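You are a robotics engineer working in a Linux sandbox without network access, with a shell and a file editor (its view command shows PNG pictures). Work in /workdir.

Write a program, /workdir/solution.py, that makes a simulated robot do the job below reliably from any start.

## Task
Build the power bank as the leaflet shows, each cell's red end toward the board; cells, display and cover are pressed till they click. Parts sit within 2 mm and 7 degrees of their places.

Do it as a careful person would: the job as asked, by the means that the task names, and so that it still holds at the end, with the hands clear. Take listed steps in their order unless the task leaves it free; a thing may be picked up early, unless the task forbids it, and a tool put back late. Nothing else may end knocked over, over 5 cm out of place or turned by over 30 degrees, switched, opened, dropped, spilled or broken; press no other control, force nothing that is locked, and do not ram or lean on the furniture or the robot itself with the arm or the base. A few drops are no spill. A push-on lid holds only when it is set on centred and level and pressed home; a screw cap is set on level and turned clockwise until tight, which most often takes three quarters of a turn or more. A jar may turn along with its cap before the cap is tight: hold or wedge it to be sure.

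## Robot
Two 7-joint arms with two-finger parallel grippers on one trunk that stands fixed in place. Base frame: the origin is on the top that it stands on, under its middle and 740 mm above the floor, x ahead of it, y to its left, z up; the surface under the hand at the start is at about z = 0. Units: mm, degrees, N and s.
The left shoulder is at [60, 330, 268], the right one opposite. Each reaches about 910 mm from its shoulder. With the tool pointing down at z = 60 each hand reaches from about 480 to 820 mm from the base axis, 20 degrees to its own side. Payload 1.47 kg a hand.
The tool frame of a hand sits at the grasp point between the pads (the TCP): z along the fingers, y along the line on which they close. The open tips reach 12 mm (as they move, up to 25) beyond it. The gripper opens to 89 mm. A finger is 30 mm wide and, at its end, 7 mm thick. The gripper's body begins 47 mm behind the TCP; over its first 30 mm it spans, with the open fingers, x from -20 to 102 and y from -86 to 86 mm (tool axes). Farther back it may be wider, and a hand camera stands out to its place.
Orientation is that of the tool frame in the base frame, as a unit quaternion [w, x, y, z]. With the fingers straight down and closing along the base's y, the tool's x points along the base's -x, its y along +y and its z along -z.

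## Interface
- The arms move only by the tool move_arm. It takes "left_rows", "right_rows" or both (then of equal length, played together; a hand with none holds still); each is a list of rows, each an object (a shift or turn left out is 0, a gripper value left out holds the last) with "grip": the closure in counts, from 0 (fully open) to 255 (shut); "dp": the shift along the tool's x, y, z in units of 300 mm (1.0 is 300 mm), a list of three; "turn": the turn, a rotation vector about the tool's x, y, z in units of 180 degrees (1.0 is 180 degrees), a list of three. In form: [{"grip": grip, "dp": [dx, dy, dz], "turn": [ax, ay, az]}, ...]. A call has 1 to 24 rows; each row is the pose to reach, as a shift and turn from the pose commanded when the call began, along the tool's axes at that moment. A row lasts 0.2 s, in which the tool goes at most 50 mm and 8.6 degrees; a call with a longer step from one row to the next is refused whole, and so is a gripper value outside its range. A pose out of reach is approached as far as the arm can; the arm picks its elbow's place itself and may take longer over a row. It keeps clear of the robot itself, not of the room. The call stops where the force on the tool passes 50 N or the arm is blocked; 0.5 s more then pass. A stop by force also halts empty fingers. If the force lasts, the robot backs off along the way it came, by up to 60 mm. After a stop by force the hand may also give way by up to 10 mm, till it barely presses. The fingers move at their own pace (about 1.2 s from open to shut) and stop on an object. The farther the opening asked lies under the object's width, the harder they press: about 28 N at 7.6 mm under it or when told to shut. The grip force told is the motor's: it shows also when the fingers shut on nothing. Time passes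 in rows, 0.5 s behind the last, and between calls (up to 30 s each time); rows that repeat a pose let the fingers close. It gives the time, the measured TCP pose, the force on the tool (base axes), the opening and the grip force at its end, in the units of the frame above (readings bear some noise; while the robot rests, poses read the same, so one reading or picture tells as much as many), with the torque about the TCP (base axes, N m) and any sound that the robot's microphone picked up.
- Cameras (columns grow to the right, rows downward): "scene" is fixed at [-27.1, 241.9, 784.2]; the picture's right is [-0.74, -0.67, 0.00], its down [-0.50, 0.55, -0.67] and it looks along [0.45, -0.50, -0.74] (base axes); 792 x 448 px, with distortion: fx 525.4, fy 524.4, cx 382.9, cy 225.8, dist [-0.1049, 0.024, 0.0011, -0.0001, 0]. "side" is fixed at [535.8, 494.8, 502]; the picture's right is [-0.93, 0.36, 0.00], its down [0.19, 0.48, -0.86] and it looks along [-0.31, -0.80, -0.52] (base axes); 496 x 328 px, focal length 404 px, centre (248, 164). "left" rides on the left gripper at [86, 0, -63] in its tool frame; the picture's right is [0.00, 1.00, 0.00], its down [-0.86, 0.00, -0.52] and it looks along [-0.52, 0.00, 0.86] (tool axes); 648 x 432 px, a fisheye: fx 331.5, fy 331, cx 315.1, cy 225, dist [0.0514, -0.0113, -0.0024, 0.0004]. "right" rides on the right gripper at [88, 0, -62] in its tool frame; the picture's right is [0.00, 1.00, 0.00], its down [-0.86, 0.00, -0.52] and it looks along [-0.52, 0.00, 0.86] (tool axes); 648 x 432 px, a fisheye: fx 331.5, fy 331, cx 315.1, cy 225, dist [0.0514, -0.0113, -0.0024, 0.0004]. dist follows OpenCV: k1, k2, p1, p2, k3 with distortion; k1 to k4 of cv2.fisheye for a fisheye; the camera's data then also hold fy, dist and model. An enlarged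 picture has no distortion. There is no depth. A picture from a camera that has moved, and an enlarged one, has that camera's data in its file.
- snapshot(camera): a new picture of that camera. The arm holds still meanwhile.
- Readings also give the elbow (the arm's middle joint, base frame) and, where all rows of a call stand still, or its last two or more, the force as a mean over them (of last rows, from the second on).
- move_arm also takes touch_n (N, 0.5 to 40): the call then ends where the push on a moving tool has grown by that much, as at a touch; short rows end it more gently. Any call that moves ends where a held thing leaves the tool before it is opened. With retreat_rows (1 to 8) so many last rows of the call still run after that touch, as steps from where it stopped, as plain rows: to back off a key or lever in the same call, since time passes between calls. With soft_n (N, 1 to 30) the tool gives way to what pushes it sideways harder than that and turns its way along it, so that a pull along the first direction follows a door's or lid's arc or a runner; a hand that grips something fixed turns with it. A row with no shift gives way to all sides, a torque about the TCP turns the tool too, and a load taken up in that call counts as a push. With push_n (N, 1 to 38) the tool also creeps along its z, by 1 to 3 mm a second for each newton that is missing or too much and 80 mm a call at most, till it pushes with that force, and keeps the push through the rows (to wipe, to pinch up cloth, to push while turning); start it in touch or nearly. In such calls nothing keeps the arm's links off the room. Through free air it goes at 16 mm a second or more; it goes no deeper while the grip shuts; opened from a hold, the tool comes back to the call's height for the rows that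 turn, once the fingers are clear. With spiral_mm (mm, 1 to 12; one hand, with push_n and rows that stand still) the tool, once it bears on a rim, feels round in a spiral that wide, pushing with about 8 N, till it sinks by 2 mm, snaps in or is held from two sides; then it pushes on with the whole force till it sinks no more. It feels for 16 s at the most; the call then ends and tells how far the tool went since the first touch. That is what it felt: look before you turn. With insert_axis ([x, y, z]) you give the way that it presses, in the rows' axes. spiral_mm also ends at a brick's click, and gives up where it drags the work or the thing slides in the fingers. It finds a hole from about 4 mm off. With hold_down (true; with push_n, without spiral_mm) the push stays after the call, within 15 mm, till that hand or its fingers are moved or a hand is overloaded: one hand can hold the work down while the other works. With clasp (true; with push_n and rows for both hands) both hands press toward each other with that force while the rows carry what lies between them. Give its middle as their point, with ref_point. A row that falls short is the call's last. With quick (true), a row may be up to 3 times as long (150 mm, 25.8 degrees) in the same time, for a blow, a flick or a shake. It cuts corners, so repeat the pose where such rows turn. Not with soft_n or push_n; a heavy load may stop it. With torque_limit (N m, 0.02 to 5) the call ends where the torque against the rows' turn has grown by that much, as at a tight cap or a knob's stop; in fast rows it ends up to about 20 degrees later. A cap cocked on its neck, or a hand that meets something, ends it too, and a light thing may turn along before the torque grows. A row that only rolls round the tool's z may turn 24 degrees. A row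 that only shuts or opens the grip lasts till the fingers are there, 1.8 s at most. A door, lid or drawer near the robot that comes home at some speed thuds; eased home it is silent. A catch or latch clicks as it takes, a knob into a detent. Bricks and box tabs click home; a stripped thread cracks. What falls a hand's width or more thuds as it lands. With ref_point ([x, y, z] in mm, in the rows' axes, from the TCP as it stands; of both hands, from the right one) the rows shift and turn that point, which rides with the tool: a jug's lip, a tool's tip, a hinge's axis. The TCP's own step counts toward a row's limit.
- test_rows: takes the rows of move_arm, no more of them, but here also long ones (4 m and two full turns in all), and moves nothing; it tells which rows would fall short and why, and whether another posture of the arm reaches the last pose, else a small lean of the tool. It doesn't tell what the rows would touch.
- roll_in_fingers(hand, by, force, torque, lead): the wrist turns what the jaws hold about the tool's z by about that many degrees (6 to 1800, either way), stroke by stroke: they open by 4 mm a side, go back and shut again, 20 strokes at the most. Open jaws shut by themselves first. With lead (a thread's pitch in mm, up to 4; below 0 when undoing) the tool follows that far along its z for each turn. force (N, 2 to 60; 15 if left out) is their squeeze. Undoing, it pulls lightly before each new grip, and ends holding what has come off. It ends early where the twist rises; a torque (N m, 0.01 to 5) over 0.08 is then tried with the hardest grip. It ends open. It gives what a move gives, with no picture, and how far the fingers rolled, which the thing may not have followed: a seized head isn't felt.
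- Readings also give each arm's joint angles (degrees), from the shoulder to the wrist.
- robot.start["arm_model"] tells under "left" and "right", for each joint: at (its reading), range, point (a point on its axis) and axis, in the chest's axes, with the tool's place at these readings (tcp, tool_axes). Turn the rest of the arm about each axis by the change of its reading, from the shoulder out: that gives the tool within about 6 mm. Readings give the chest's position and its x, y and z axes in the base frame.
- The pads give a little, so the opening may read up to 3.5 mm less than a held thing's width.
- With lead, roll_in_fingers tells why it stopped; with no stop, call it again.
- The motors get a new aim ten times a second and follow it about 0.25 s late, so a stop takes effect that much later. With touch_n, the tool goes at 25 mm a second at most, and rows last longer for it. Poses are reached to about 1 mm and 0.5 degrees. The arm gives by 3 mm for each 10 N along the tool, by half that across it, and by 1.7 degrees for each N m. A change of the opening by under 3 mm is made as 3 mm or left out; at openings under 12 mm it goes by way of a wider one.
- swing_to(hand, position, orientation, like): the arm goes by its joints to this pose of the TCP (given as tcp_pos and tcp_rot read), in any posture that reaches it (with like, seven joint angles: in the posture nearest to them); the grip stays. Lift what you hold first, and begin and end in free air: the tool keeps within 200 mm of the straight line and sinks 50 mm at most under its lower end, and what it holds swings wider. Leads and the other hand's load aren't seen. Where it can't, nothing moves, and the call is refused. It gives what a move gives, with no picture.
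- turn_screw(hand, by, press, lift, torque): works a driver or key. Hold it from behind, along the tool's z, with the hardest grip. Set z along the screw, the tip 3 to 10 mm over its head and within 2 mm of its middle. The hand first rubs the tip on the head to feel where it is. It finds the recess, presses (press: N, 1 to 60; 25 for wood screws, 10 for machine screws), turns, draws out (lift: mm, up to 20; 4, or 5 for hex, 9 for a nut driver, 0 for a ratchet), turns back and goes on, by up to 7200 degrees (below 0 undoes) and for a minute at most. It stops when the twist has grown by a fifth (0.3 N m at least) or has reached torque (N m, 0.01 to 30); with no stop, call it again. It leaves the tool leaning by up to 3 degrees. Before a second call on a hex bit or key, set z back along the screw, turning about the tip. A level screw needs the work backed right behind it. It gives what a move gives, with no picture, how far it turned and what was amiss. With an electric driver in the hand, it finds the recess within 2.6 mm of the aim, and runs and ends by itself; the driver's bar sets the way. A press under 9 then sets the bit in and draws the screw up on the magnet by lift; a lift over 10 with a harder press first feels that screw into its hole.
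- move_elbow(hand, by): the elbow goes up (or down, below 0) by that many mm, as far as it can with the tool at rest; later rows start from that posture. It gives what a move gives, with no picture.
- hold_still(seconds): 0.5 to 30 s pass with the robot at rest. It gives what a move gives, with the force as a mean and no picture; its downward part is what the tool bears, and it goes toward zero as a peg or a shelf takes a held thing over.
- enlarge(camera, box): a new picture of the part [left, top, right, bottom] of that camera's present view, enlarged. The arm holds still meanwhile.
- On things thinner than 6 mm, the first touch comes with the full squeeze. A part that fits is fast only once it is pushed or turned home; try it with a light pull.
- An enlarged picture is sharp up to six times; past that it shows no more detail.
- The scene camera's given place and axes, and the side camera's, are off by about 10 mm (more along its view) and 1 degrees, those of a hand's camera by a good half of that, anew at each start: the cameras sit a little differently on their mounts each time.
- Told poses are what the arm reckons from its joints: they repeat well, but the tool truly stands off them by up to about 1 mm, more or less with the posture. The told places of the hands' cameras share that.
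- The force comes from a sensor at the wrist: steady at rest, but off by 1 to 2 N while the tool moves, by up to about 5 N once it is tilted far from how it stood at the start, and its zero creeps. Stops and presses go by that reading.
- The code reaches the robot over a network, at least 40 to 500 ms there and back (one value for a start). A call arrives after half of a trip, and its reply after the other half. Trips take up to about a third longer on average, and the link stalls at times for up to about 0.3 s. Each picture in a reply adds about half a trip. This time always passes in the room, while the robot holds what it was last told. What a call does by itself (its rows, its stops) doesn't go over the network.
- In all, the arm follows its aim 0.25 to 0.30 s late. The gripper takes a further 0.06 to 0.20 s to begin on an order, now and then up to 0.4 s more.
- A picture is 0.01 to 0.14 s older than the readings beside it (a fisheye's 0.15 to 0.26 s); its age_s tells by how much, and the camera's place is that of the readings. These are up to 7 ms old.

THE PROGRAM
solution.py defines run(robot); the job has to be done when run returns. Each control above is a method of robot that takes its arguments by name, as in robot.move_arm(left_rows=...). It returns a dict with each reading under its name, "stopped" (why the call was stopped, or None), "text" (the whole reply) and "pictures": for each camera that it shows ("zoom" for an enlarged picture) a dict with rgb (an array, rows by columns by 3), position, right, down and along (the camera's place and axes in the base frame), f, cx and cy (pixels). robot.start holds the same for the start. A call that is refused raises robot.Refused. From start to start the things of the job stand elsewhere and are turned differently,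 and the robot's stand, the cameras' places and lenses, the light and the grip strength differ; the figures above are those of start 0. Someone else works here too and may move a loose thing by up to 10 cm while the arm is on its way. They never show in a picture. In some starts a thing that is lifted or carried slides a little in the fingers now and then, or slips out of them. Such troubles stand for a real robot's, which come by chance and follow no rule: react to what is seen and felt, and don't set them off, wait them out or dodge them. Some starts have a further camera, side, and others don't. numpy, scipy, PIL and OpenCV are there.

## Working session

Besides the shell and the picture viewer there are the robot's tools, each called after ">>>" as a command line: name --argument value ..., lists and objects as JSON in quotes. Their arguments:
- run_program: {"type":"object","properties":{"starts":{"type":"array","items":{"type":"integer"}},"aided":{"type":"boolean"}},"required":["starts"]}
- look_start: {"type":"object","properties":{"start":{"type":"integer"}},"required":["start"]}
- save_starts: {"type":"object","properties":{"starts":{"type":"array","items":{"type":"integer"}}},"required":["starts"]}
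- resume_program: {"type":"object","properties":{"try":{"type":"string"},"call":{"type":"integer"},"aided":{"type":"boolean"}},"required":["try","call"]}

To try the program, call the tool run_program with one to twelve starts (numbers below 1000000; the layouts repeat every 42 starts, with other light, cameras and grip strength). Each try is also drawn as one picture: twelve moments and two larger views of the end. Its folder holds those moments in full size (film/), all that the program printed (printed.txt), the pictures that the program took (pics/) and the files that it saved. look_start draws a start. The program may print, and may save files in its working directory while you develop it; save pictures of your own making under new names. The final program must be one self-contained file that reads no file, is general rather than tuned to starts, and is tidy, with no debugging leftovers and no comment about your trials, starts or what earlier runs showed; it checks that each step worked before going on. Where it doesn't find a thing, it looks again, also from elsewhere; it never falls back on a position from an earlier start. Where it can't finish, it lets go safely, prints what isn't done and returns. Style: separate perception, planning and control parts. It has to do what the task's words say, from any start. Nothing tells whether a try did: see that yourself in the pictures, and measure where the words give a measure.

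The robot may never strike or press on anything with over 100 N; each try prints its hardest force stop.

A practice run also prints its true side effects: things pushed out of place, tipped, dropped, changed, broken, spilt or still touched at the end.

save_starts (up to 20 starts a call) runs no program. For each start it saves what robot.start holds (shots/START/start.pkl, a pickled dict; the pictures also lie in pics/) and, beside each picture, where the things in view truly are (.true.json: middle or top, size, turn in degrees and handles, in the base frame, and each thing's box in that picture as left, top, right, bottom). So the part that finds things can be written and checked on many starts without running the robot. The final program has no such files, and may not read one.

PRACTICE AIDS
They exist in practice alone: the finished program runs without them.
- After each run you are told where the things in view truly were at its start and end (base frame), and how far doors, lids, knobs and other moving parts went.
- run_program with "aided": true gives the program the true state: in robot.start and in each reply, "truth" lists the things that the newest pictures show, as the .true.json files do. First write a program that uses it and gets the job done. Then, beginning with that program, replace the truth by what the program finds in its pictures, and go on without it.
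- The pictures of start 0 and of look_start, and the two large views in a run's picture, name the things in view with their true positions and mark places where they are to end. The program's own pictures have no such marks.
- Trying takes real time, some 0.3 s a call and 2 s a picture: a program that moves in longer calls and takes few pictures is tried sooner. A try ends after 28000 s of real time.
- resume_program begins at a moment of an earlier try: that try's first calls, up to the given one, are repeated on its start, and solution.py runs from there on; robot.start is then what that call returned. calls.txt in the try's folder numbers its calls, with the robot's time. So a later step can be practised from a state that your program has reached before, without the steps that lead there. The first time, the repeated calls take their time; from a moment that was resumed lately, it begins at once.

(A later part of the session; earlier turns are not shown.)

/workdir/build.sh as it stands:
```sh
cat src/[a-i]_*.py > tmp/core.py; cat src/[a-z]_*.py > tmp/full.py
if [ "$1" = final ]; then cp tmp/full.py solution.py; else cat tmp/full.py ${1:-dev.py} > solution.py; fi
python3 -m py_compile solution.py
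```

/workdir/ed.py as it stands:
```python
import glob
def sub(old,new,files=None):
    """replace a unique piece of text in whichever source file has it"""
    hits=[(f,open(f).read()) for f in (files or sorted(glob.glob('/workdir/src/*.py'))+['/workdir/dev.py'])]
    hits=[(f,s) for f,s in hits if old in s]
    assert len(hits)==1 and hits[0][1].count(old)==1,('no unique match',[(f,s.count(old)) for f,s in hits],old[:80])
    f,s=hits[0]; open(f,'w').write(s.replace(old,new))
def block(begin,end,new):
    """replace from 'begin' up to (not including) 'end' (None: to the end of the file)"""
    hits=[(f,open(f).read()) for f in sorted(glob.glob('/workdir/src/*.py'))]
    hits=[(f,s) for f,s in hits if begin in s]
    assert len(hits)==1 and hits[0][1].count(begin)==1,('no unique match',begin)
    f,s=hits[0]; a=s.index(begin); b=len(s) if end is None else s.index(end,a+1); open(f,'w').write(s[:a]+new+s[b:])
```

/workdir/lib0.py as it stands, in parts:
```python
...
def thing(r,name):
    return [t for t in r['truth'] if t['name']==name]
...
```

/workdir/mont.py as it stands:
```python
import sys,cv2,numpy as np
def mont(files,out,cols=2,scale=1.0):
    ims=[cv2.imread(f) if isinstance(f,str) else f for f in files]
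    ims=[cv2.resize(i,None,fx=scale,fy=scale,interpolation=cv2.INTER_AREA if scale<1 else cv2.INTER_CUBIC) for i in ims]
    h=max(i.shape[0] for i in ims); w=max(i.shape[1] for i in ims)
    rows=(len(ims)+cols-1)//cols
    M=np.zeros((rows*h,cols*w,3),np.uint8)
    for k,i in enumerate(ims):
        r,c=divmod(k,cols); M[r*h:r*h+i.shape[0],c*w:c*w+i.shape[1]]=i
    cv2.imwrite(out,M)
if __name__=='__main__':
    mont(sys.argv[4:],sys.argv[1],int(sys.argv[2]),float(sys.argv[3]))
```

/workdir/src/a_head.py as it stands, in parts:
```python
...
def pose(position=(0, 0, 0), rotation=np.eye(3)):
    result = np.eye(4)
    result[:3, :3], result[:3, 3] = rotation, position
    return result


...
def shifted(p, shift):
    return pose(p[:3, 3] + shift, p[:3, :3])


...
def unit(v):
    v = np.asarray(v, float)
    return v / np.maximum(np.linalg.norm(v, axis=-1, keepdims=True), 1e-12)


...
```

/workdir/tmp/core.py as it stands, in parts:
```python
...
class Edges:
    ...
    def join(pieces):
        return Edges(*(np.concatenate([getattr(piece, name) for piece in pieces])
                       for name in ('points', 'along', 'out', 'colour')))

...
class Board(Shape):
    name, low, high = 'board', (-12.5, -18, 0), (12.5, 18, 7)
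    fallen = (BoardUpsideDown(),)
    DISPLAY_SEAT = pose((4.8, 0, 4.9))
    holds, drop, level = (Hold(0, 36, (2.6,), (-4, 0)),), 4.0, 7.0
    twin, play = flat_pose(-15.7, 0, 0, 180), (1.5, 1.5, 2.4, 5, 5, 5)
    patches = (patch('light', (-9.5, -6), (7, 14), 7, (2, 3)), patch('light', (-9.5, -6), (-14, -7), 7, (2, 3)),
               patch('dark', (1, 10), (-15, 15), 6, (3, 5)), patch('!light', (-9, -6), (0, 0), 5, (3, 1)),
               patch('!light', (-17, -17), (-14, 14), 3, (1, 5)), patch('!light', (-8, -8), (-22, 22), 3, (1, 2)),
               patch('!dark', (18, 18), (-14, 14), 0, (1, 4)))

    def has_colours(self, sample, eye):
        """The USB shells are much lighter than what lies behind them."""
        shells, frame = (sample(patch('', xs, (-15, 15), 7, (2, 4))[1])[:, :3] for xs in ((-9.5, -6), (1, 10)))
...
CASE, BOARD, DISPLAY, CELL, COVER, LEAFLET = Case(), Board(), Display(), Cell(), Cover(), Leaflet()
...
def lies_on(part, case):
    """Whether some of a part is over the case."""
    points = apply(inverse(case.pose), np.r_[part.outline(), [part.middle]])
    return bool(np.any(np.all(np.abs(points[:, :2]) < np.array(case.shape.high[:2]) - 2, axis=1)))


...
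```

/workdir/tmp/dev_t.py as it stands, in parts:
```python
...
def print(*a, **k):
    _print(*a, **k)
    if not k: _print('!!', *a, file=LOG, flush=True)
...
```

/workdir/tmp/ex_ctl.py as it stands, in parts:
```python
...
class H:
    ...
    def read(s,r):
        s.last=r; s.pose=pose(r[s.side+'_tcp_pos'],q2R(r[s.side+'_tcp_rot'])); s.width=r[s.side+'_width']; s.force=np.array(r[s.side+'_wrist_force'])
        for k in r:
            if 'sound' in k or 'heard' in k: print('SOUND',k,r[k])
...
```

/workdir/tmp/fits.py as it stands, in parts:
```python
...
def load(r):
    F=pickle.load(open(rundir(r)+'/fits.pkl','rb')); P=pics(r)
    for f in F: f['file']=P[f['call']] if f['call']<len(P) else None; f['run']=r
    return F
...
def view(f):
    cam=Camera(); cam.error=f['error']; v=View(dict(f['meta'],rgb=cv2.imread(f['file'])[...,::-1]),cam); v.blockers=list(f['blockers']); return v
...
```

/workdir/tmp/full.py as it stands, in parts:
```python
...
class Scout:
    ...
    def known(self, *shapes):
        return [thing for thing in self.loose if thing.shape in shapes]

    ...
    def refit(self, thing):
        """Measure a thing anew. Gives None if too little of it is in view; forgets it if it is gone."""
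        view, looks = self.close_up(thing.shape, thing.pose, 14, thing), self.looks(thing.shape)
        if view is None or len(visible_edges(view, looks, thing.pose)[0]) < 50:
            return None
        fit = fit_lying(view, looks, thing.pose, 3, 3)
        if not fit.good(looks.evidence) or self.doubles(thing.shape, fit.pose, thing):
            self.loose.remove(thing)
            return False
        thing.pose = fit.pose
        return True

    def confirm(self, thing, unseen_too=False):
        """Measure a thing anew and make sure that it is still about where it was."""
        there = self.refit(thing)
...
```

```bash
cd /workdir && cat > tmp/e57.py <<'EOF'
from ed import *
sub('''        thing.pose = fit.pose
        return True
''', '''        thing.pose = fit.pose
        if thing.shape is BOARD and any(lies_on(thing, case) for case in self.known(CASE)):
            thing.pose = shifted(fit.pose, Board.GLARE * unit(fit.pose[:3, 3] - view.pose[:3, 3]))
        return True
''')
sub('''    DISPLAY_SEAT = pose((4.8, 0, 4.9))
''', '''    DISPLAY_SEAT = pose((4.8, 0, 4.9))
    GLARE = 1.4    # against the dark inside of the case its shells look larger, and so nearer by this much
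''')
sub('''(1.5, 1.5, 2.4, 5, 5, 5)''', '''(1.5, 1.5, 2.0, 5, 5, 5)''')
EOF
PYTHONPATH=. python3 tmp/e57.py && sh build.sh && n=$(grep -n "!! cell: the cell slipped" runs/035_start0/log.txt | head -1 | cut -d: -f1); sed -n "$((n-6)),$((n+130))p" runs/035_start0/log.txt | grep -v "hold_still\|move_arm [0-9]* {}  \|^> plan\|span 12" | cut -c1-140 | head -90
```

```text
  #189 move_arm 9 {'touch_n': 4.0}  [ 505.8 -314.    32.1] w 28.9 F [ 0.6 -0.1  0.4]  stopped in row 9 (right hand): the force on the tool c
  #190 move_arm 1 {} grip 228 [ 505.7 -314.    32. ] w 18.1 F [0.3 0.1 0.1]    
< fetch 2.6s 
> place cell
!! cell: the cell slipped out of the fingers
> review
  #194 move_arm 1 {} grip 0 [ 505.4 -313.8   91.3] w 88.8 F [ 0.5  0.  -0.2]    
> sweep
  snapshot p56 (504.1 -316.2 110.7 | 179.9 -0.1 -101.9)
  fit p57 examine cell span 8 q 0.81 n 171 (508.0 -303.7 9.7 | 0.0 -0.0 -97.2) d [ 0.7  1.8 -0.8  0.  -0.   0.7]
  fit p57 examine cell span 8 q 0.81 n 171 (508.0 -304.0 10.2 | 0.0 -0.6 -97.2) d [ 1.   1.9 -0.3  0.  -0.6  0.8]
< sweep 0.4s leaflet 0.80 (627.1 -164.5 0.0 | 0.0 0.0 -90.5)
  fit p58 refit cell span 3 q 0.83 n 171 (507.9 -303.8 9.9 | 0.0 -0.0 -97.2) d [ 0.1 -0.1  0.2  0.  -0.   0. ]
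  fit p58 refit cell span 3 q 0.79 n 171 (507.9 -304.1 10.6 | -0.0 -0.8 -97.1) d [ 0.4 -0.   0.9 -0.  -0.8  0. ]
< review 0.9s 
> fetch cell
< plan 0.2s cost 9 open 29.4 swing False (505.1 -326.6 30.4 | -180.0 -0.0 -97.2)
  #200 move_arm 1 {} grip 171 [ 504.1 -316.2  110.6] w 29.7 F [ 0.7 -0.2  0. ]    
  fit p59 refit cell span 3 q 0.83 n 207 (508.3 -303.5 9.3 | 0.0 -0.0 -97.2) d [-0.3  0.3 -0.7  0.  -0.   0. ]
  fit p59 refit cell span 3 q 0.82 n 207 (508.3 -304.0 10.0 | -0.0 -0.6 -97.1) d [ 0.2  0.4  0.1 -0.  -0.6  0.1]
< plan 0.2s cost 9 open 29.4 swing False (507.2 -312.3 31.3 | -180.0 10.0 -97.2)
  #205 move_arm 9 {'touch_n': 4.0}  [ 507.8 -312.6   31.7] w 29.7 F [ 0.8 -0.2  0. ]   [-11  16  10 134  15  30  83] 
  #206 move_arm 1 {} grip 228 [ 507.4 -312.7   31.5] w 18.4 F [ 0.4 -0.5  0.2]    
< fetch 0.5s 
> place cell
  fit p60 refit_held cell span 0 q 0.70 n 207 (250.4 -190.9 50.9 | -1.7 -2.3 33.6) d [-0.4 -0.8  1.6  0.  -0.4  0.1]
  fit p60 refit_held cell span 2 q 0.70 n 207 (250.4 -190.9 50.9 | -1.7 -2.4 33.6) d [-0.4 -0.8  1.6 -0.  -0.4  0.1]
  fit p60 refit_held cell span 2 q 0.70 n 207 (250.4 -190.9 50.9 | -1.7 -2.3 33.6) d [-0.4 -0.8  1.6  0.  -0.4  0.1]
  fit p60 refit_held cell span 5 q 0.70 n 207 (250.4 -190.9 50.9 | -1.7 -2.4 33.6) d [-0.4 -0.8  1.6 -0.  -0.4  0.1]
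  fit p60 refit_held cell span 5 q 0.70 n 207 (250.4 -191.0 50.8 | -1.7 -2.3 33.6) d [ -0.7  -0.8   1.4  -0.  -12.4   0.1]
  fit p60 refit_held cell span 5 q 0.70 n 207 (250.4 -190.9 50.9 | -1.7 -2.4 33.6) d [-0.  -0.7  1.6  0.  11.6  0.1]
  fit p60 refit_held cell span 5 q 0.70 n 207 (250.4 -191.0 50.8 | -1.6 -2.3 33.6) d [ -1.   -0.8   1.2  -0.  -25.4   0.1]
  fit p60 refit_held cell span 5 q 0.70 n 207 (250.4 -190.9 50.9 | -1.7 -2.3 33.6) d [ 0.3 -0.8  1.6  0.  24.6  0.1]
  fit p60 refit_held cell span 10 q 0.70 n 207 (250.4 -190.9 50.9 | -1.7 -2.4 33.6) d [-0.4 -0.8  1.6  0.  -0.4  0.1]
  fit p61 refit case span 3 q 0.92 n 465 (274.8 -187.8 3.8 | -1.6 -1.9 34.0) d [ 0.4 -0.1 -0.   0.1  0.   0.1]
  fit p61 refit case span 3 q 0.92 n 465 (274.8 -187.8 3.8 | -1.5 -1.9 34.0) d [ 0.4 -0.  -0.   0.2  0.1  0.1]
  fit p62 refit_held cell span 0 q 0.67 n 207 (250.4 -190.4 35.7 | -9.8 -1.8 34.2) d [-0.2  0.1 -0.   0.   0.1 -0.1]
  fit p62 refit_held cell span 2 q 0.67 n 207 (250.4 -190.4 35.7 | -9.8 -1.8 34.2) d [-0.2  0.1 -0.   0.   0.1 -0.1]
  fit p62 refit_held cell span 2 q 0.67 n 207 (250.4 -190.4 35.7 | -9.8 -1.8 34.2) d [-0.2  0.1 -0.   0.   0.1 -0.1]
  fit p62 refit_held cell span 5 q 0.67 n 207 (250.4 -190.4 35.7 | -9.8 -1.8 34.2) d [-0.2  0.1 -0.   0.   0.1 -0.1]
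  fit p62 refit_held cell span 5 q 0.67 n 207 (250.4 -190.4 35.7 | -9.8 -1.8 34.1) d [ -0.2   0.1  -0.1   0.  -11.9  -0.1]
  fit p62 refit_held cell span 5 q 0.67 n 207 (250.4 -190.4 35.7 | -9.8 -1.8 34.1) d [-0.3  0.1  0.  -0.  12.1 -0.1]
  fit p62 refit_held cell span 5 q 0.25 n 207 (259.1 -183.9 38.0 | -9.9 5.3 32.5) d [  8.8   0.2   6.3   0.  -17.7  -0.5]
  fit p62 refit_held cell span 5 q 0.22 n 207 (252.5 -186.4 44.4 | -10.9 -19.9 38.9) d [7.4 0.7 6.3 0.1 6.4 1.2]
  fit p62 refit_held cell span 10 q 0.67 n 207 (250.4 -190.4 35.7 | -9.8 -1.8 34.2) d [-0.2  0.1 -0.   0.   0.1 -0.1]
  fit p63 refit case span 3 q 0.96 n 356 (274.8 -188.0 3.7 | -1.7 -1.9 34.0) d [-0.1 -0.1 -0.1 -0.   0.  -0.1]
  #218 move_arm 4 {'touch_n': 4.0}  [ 255.6 -181.6   47.4] w 18.4 F [ 0.7 -0.3 -0.8]    
  #219 move_arm 1 {} grip 189 [ 255.6 -181.7   47.3] w 23.2 F [ 0.8 -0.3 -0.4]    
  fit p64 refit case span 3 q 0.89 n 514 (274.7 -187.9 3.8 | -1.7 -2.0 34.0) d [ 0.   0.1  0.1 -0.  -0.1  0.1]
  fit p64 refit case span 3 q 0.89 n 514 (274.7 -187.9 3.8 | -1.9 -2.0 34.1) d [ 0.   0.   0.1 -0.2 -0.2  0.1]
  fit p65 refit cell span 3 q 0.91 n 202 (251.6 -189.6 22.7 | -1.7 -2.0 34.2) d [ 1.4 -0.1  1.4  0.   0.   0.2]
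  fit p65 refit cell span 3 q 0.98 n 194 (251.2 -190.1 21.9 | -1.7 -1.1 34.1) d [ 0.7 -0.2  0.6  0.   0.9  0.1]
rests_on cell [ 0.7 -0.2  7.9  0.   0.9  0.1] True
< place 2.2s 
rests_on cell [ 0.7 -0.2  7.9  0.   0.9  0.1] True
> press_home cell(251.2 -190.1 21.9 | -1.7 -1.1 34.1)
  #224 move_arm 1 {} grip 255 [ 256.8 -172.1   90.7] w 0.0 F [ 0.7  0.  -0.5]    
  #227 move_arm 13 {'touch_n': 15}  [ 240.5 -195.    48.4] w 0.0 F [-0.9 -0.8  2.9] snap stopped in row 13 (right hand): the force on the to
< press_home 1.0s 
> fetch cell
< plan 0.0s None
< plan 2.3s cost 0 open 29.4 swing True (473.7 -428.5 32.2 | 180.0 0.0 -163.2)
  #230 swing_to 0 {}  [335.2 -49.9 100.4] w 0.0 F [ 0.8 -0.3 -0.4]   [ 60  -3 -15 143  -1  39   1] [ 66.  -3. -20. 143.  -1.  39.   1.]
  #231 move_arm 1 {} grip 171 [335.2 -49.9 100.2] w 28.9 F [ 0.7 -0.2 -0.2]    
  fit p66 refit cell span 3 q 0.90 n 171 (475.5 -429.4 9.6 | -0.0 -0.0 -163.2) d [-1.5  1.4 -2.2  0.  -0.   0. ]
  fit p66 refit cell span 3 q 0.88 n 171 (475.2 -429.5 10.2 | -0.0 -1.0 -163.1) d [-1.2  1.4 -1.5 -0.  -1.   0.1]
< plan 0.5s cost 0 open 29.4 swing False (475.5 -429.4 30.1 | 180.0 -0.0 -163.2)
  #238 move_arm 9 {'touch_n': 4.0}  [ 475.6 -429.5   30.4] w 28.9 F [ 0.7 -0.1 -0.2]   [ 22  16 -34 137  18  30 137] 
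  #239 move_arm 1 {} grip 228 [ 475.6 -429.5   30.4] w 18.1 F [ 0.7 -0.4 -0.4]    
< fetch 3.0s 
> place cell
  fit p67 refit_held cell span 0 q 0.68 n 207 (322.2 -169.5 46.7 | -1.6 -2.4 33.9) d [ 0.7 -0.3  0.4  0.  -0.4 -0. ]
  fit p67 refit_held cell span 2 q 0.68 n 207 (322.2 -169.5 46.7 | -1.6 -2.4 33.9) d [ 0.8 -0.3  0.4  0.  -0.4 -0. ]
  fit p67 refit_held cell span 2 q 0.68 n 207 (322.2 -169.5 46.7 | -1.6 -2.4 33.9) d [ 0.7 -0.3  0.4  0.  -0.4 -0. ]
  fit p67 refit_held cell span 5 q 0.68 n 207 (322.2 -169.5 46.7 | -1.6 -2.4 33.9) d [ 0.8 -0.3  0.4  0.  -0.4 -0. ]
  fit p67 refit_held cell span 5 q 0.68 n 207 (322.2 -169.5 46.7 | -1.6 -2.4 33.8) d [  0.6  -0.3   0.5   0.  -12.4  -0. ]
  fit p67 refit_held cell span 5 q 0.68 n 207 (322.2 -169.5 46.7 | -1.6 -2.4 33.9) d [ 0.8 -0.3  0.3 -0.  11.6 -0. ]
  fit p67 refit_held cell span 5 q 0.68 n 207 (322.2 -169.5 46.6 | -1.6 -2.4 33.8) d [  0.5  -0.3   0.7   0.  -25.3  -0. ]
  fit p67 refit_held cell span 5 q 0.68 n 207 (322.2 -169.5 46.7 | -1.6 -2.4 33.8) d [ 0.8 -0.3  0.  -0.  24.6 -0.1]
  fit p67 refit_held cell span 10 q 0.68 n 207 (322.2 -169.5 46.7 | -1.6 -2.4 33.9) d [ 0.8 -0.3  0.4  0.  -0.4 -0. ]
  fit p68 refit case span 3 q 0.93 n 279 (275.2 -187.0 3.8 | -1.7 -2.0 33.9) d [ 0.9  0.5 -0.   0.  -0.1 -0.1]
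  fit p68 refit case span 3 q 0.93 n 277 (275.2 -187.0 3.8 | -1.6 -2.0 33.9) d [ 0.9  0.5 -0.   0.1 -0.1 -0.1]
  fit p69 refit_held cell span 0 q 0.75 n 207 (321.9 -168.3 32.1 | -1.7 -1.8 33.8) d [-0.  -0.4 -0.2  0.   0.1 -0. ]
  fit p69 refit_held cell span 2 q 0.75 n 207 (321.9 -168.3 32.1 | -1.7 -1.8 33.8) d [-0.  -0.4 -0.2  0.   0.1 -0. ]
  fit p69 refit_held cell span 2 q 0.75 n 207 (321.9 -168.3 32.1 | -1.7 -1.8 33.8) d [-0.  -0.4 -0.2  0.   0.1 -0. ]
  fit p70 refit case span 3 q 0.93 n 307 (275.5 -187.1 3.8 | -1.6 -2.0 33.9) d [ 0.1 -0.2  0.   0.1 -0.  -0. ]
  fit p70 refit case span 3 q 0.94 n 311 (275.4 -187.1 3.9 | -1.3 -2.0 33.9) d [ 0.1 -0.2  0.1  0.4  0.  -0. ]
  #253 move_arm 4 {'touch_n': 4.0}  [ 321.  -168.2   44.7] w 18.1 F [ 1.1  0.4 -0.2]    
  #254 move_arm 1 {} grip 189 [ 320.9 -168.3   44.5] w 23.2 F [ 0.4 -0.1 -0.5]    
  fit p71 refit case span 3 q 0.87 n 374 (273.9 -188.4 2.8 | -1.5 -1.7 33.9) d [-2.  -0.2 -1.   0.1  0.3  0. ]
```

```bash
cd /workdir && n=$(grep -n "!! cell: the cell lies askew" runs/035_start0/log.txt | head -1 | cut -d: -f1); sed -n "$((n-14)),$((n+75))p" runs/035_start0/log.txt | grep -v "hold_still\|move_arm [0-9]* {}  \|^> plan\|span 12\|held cell span [25]" | cut -c1-140 | head -60
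```

```text
  fit p79 refit_held cell span 10 q 0.69 n 207 (309.3 -151.6 34.6 | -9.3 -0.7 34.1) d [ 0.2  0.3 -0.3  0.   0.1  0. ]
  fit p80 refit case span 3 q 0.80 n 227 (273.4 -189.4 2.0 | -1.1 -0.9 34.0) d [-0.8 -0.2 -0.4  0.1  0.2  0.2]
  fit p80 refit case span 3 q 0.84 n 227 (273.3 -189.4 2.0 | -0.8 -0.8 34.0) d [-0.8 -0.2 -0.4  0.4  0.2  0.1]
  #303 move_arm 4 {'touch_n': 4.0}  [ 306.8 -149.2   46. ] w 18.4 F [ 0.4 -0.3 -0.7]    
  #304 move_arm 1 {} grip 189 [ 306.8 -149.3   46. ] w 22.7 F [ 0.4  0.  -0.3]    
  fit p81 refit case span 3 q 0.81 n 371 (273.0 -190.8 2.0 | -1.1 -1.0 34.0) d [-1.  -0.9 -0.   0.  -0.1 -0. ]
  fit p81 refit case span 3 q 0.81 n 371 (273.1 -190.7 2.1 | -1.1 -1.0 34.0) d [-1.  -0.9  0.   0.  -0.2  0. ]
  fit p82 refit cell span 3 q 0.52 n 163 (308.9 -152.4 22.1 | -1.1 -1.0 35.5) d [ 1.5  0.3  0.9 -0.   0.   1.5]
  fit p82 refit cell span 3 q 0.93 n 147 (310.6 -150.9 23.1 | -1.3 10.0 32.6) d [ 3.8  0.6  1.9 -0.1 11.  -1.2]
rests_on cell [ 3.8  0.6  9.2 -0.1 11.  -1.2] False
!! cell: the cell lies askew
> review
  #309 move_arm 1 {} grip 0 [ 302.1 -143.2   90.2] w 88.8 F [ 0.6 -0.1 -0.4]    
  fit p83 refit case span 3 q 0.80 n 681 (273.3 -190.2 2.8 | -1.1 -0.8 33.7) d [ 0.5  0.3  0.8 -0.   0.2 -0.3]
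  fit p83 refit case span 3 q 0.80 n 681 (273.5 -190.1 3.0 | -1.0 -0.8 33.7) d [ 0.7  0.3  1.   0.1  0.2 -0.3]
  fit p84 refit cell span 3 q 0.58 n 165 (309.7 -152.0 23.5 | -0.0 0.0 33.6) d [-1.4 -0.5  0.3 -0.   0.   1. ]
  fit p84 refit cell span 3 q 0.89 n 147 (311.3 -150.8 24.5 | -1.3 9.8 32.6) d [ 0.4 -0.3  1.4  0.  -0.2 -0. ]
< review 0.7s 
rests_on cell [ 3.8  0.2  9.9 -0.1 10.7 -0.9] False
> fetch cell
< plan 1.2s cost 15 open 29.4 swing True (294.4 -161.0 50.2 | 178.7 -0.2 32.8)
  #315 swing_to 0 {}  [335.6 -49.8  99.8] w 88.8 F [ 0.5 -0.4 -0.5]   [ 30  -2  15 143   1  39  -1] [ 30.  -3.  15. 143.   1.  39.  -1.]
  #316 move_arm 1 {} grip 171 [335.4 -50.1  99.7] w 29.7 F [ 0.6 -0.4 -0.6]    
  fit p85 refit cell span 3 q 0.55 n 159 (309.6 -152.0 22.6 | 0.0 0.0 33.8) d [-2.1 -0.1 -1.9 -0.   0.   1.2]
  fit p85 refit cell span 3 q 0.97 n 146 (310.9 -151.0 23.9 | -1.3 10.3 32.5) d [-0.4  0.1 -0.7  0.   0.5 -0. ]
  fit p86 refit case span 3 q 0.97 n 560 (274.7 -189.1 3.3 | -0.9 -0.2 33.6) d [ 1.8  0.1  0.4  0.2  0.7 -0.1]
< plan 0.2s cost 15 open 29.4 swing False (294.2 -161.1 49.8 | 178.7 0.3 32.8)
  #322 move_arm 9 {'touch_n': 4.0}  [ 294.  -160.4   49.6] w 29.7 F [ 0.4 -0.3 -0.6]   [ 25 -13  12 165   3  28   2] 
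  #323 move_arm 1 {} grip 228 [ 294.1 -160.6   49.6] w 18.4 F [ 0.3 -0.2 -0.2]    
< fetch 1.8s 
> place cell
  fit p87 refit_held cell span 0 q 0.46 n 171 (310.3 -153.0 47.5 | -1.0 -0.1 33.7) d [-0.4 -0.4 -2.3  0.  -0.  -0.1]
  fit p87 refit_held cell span 10 q 0.47 n 171 (310.3 -152.9 47.5 | -1.0 0.3 33.7) d [-0.3 -0.4 -2.4 -0.   0.5 -0.1]
> lay_down
  fit p88 refit_held cell span 0 q 0.44 n 171 (310.3 -153.0 47.6 | -1.0 -0.8 33.7) d [-0.4 -0.4 -2.2 -0.  -0.6 -0.1]
  fit p88 refit_held cell span 10 q 0.45 n 171 (310.3 -153.0 47.5 | -1.0 -0.3 33.7) d [-0.4 -0.4 -2.3 -0.  -0.2 -0.1]
  #330 move_arm 18 {'touch_n': 4.0}  [ 300.5 -102.2   36.8] w 18.4 F [ 0.2 -0.3  0.5]  stopped in row 15 (right hand): the force on the tool
  #331 move_arm 1 {} grip 189 [ 300.5 -102.3   36.7] w 23.2 F [ 0.4 -0.4 -0.3]    
  fit p89 refit cell span 3 q 0.98 n 171 (320.4 -91.7 12.2 | 0.0 -0.2 33.5) d [-1.3 -2.3 -2.9  0.   0.  -0.1]
< lay_down 1.4s 
!! cell: the cell does not sit in the fingers as it should
> review
  #335 move_arm 1 {} grip 0 [ 293.8 -106.9   80.7] w 88.8 F [ 0.6 -0.5 -0.9]    
  fit p90 refit case span 3 q 0.90 n 585 (274.7 -189.2 3.3 | -0.7 -0.1 33.7) d [-0.  -0.1  0.   0.2  0.1  0. ]
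  fit p90 refit case span 3 q 0.90 n 585 (274.7 -189.2 3.3 | -0.1 -0.1 33.6) d [-0.  -0.   0.   0.8  0.1  0. ]
< review 1.2s 
> fetch cell
< plan 0.3s cost 0 open 29.4 swing False (320.3 -91.7 32.6 | -180.0 -0.2 33.5)
  #339 move_arm 1 {} grip 171 [ 286.  -189.8  110.8] w 29.7 F [ 0.5 -0.2 -0.2]    
  fit p91 refit cell span 3 q 1.00 n 171 (321.0 -91.0 13.0 | 0.0 -0.2 33.6) d [ 0.9  0.2  0.8 -0.  -0.   0. ]
  fit p92 refit case span 3 q 0.97 n 217 (274.5 -188.8 3.5 | -0.8 0.2 33.7) d [ 0.1  0.5  0.2 -0.1  0.2  0. ]
< plan 0.3s cost 0 open 29.4 swing False (321.0 -91.1 33.4 | -180.0 -0.2 33.6)
```

```bash
cd /workdir && cat > tmp/t58.py <<'EOF'
import sys; sys.path.insert(0,'tmp')
from fits import *
for d in sorted(glob.glob('runs/03[035]*/fits.pkl')+glob.glob('runs/029*/fits.pkl')):
    F=pickle.load(open(d,'rb')); out={}; 
    calls=sorted({f['call'] for f in F if f['shape']=='case' and f['who']=='refit'})
    for c in calls:
        fs=[f for f in F if f['call']==c and f['shape']=='case']; b=fs[0]
        for f in fs[1:]:
            if f['q']>b['q']+0.05: b=f
        out.setdefault(len(b['content']),[]).append(b['pose'][2,3])
    if out:
        z0=np.median(out[min(out)])
        print(d[5:-9].ljust(12),'%.1f'%z0,' | '.join('%d: '%k+' '.join('%.1f'%(z-z0) for z in v[:4]) for k,v in out.items() if k>=2))
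EOF
OMP_NUM_THREADS=1 timeout 550 python3 tmp/t58.py
```

```text
029_start17  3.3 2: 0.2 0.2 0.3 | 3: 0.3 0.1 0.0 | 4: 0.2 -0.0 0.3 | 5: 0.1 -0.0 -0.2 | 6: -0.0 0.3 -0.2
029_start21  1.9 2: 0.2 -0.0 0.2 | 3: 0.3 0.0 -0.3 | 4: -0.1 0.2 0.1 | 5: 0.2 0.2 0.3 | 6: 0.2 0.1
029_start22  1.9 2: 0.4 0.4 0.7 | 3: 0.3 -0.1 -0.3 | 4: 0.1 0.5 0.2 | 5: 0.1 0.4 0.3 | 6: -0.1 0.2
029_start26  3.6 2: -2.8 -1.6 -1.0 | 3: -0.9 -0.3 -0.3 | 4: -0.4 -0.5 -0.3 | 5: -0.6 -0.3 -0.3 | 6: -0.6 -1.2 -0.6
029_start30  2.3 2: 0.2 0.1 -0.1 -0.1 | 3: -0.3 -0.2 -0.2 | 4: -0.1 -0.2 0.0 | 5: -0.1 -0.1 -0.1 -0.1 | 6: -0.2 -0.5
029_start31  3.6 2: 0.3 0.1 0.1 | 3: 0.6 0.3 0.5 | 4: -0.1 -0.3 -0.0 | 5: 0.3 0.4 0.7 | 6: 0.2 -0.4
030_start0   3.4 
030_start10  2.4 2: 0.1 0.1 0.4 | 3: 0.3 0.1 0.3 | 4: 0.0 -0.2 -0.1 | 5: 0.1 0.0 0.2 | 6: 0.3 0.0 -0.1
030_start11  3.0 2: -0.2 -0.1 0.0 | 3: -0.0 0.2 0.1 | 4: 0.1 -0.1 0.3 | 5: 0.2 0.4 0.0 | 6: -0.0 -0.3
030_start12  3.7 2: 0.2 0.0 0.2 | 3: -0.2 -0.2 -0.3 | 4: -0.1 -0.3 -0.2 | 5: 0.0 -0.1 0.1 | 6: -0.2 -0.1
030_start15  2.8 2: -0.2 -0.3 -0.5 | 3: -0.2 -0.1 -0.3 | 4: -0.3 -0.3 -0.2 -0.1 | 5: -0.1 -0.1 0.1 | 6: -0.5 -0.5 -0.7
030_start18  3.5 2: 0.1 -0.0 -0.2 | 3: -0.0 -0.0 0.1 | 4: -0.2 0.0 -0.1 | 5: -0.3 -0.2 -0.3 | 6: -0.5 -0.6 -1.0
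030_start2   2.3 2: 0.0 -0.2 0.2 | 3: 0.2 0.2 0.2 | 4: 0.4 0.6 -0.3 | 5: 0.2 -0.2 -0.1 | 6: 0.0 0.2
030_start3   3.1 2: -0.0 -0.0 0.2 | 3: 0.0 -0.1 -0.0 | 4: -0.1 0.0 0.0 | 5: -0.2 -0.2 -0.1 | 6: -0.4 -0.4
033_start0   3.8 2: 0.5 0.3 0.5 | 3: 0.4 0.4 0.6 | 4: 0.3 0.2 -0.7
033_start14  -0.1 2: 0.1 -0.1 0.2 | 3: -0.1 0.0 0.0 | 4: 0.0 -0.2 0.1 | 5: -0.0 -0.3 -0.2 -0.5 | 6: -0.7 -0.9
035_start0   3.8 2: 0.1 0.1 -0.0 | 3: -0.1 -0.2 -0.0 | 4: -0.1 -0.0 -1.1 | 5: -1.4 -1.8 -1.8 -1.1 | 6: -0.7 -0.8 -0.8
035_start19  3.4 2: 0.0 -0.1 -0.3 -0.2 | 3: -0.0 -0.4 0.3 | 4: 0.1 -0.2 0.3 | 5: 0.1 0.0 0.1 -0.3 | 6: -0.1 -0.4
035_start20  1.7 2: 0.9 0.4 0.6 | 3: 0.4 0.2 0.4 | 4: 0.3 0.2 0.3 | 5: 0.2 0.0 -0.1 | 6: 0.2 0.3
035_start24  3.2 2: 0.2 0.2 0.3 | 3: 0.0 0.0 0.0 | 4: 0.3 0.2 0.3 | 5: 0.0 -0.4 -0.3 | 6: -0.7 -0.6
035_start25  1.8 2: 0.3 0.3 0.2 | 3: 0.0 0.3 -0.5 | 4: -0.1 0.4 0.1 | 5: 0.2 -0.3 -0.3 | 6: -0.2 -0.3
035_start27  1.7 2: 0.5 0.5 0.5 | 3: 0.6 0.5 0.3 | 4: 0.1 0.3 0.5 | 5: 0.5 0.5 0.5 | 6: 0.6 0.1
035_start28  3.1 2: 0.1 -0.0 0.1 | 3: 0.0 0.2 0.1 | 4: 0.0 0.0 0.0 | 5: 0.1 -0.2 0.2 | 6: 0.0 -0.5
```

```bash
cd /workdir && ls && wc -l src/*.py solution.py && sh build.sh && python3 -c "import ast;ast.parse(open('solution.py').read())" && ls runs | tail -12
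```

```text
__pycache__
build.sh
build_ex.sh
ctx.sh
dev.py
ed.py
ex.py
lg.sh
lib0.py
mkcore.sh
mont.py
pics
runs
shots
show.py
solution.py
src
start0
tmp
truth.py
   122 src/a_head.py
   418 src/b_parts.py
   297 src/d_fit.py
   104 src/e_find.py
    64 src/f_arm.py
   308 src/g_plan.py
   200 src/h_grips.py
   253 src/i_hand.py
   488 src/j_task.py
  2320 solution.py
  4574 total
033_start14
034_start19
034_start20
034_start23
035_start0
035_start19
035_start20
035_start24
035_start25
035_start27
035_start28
035_start29
```

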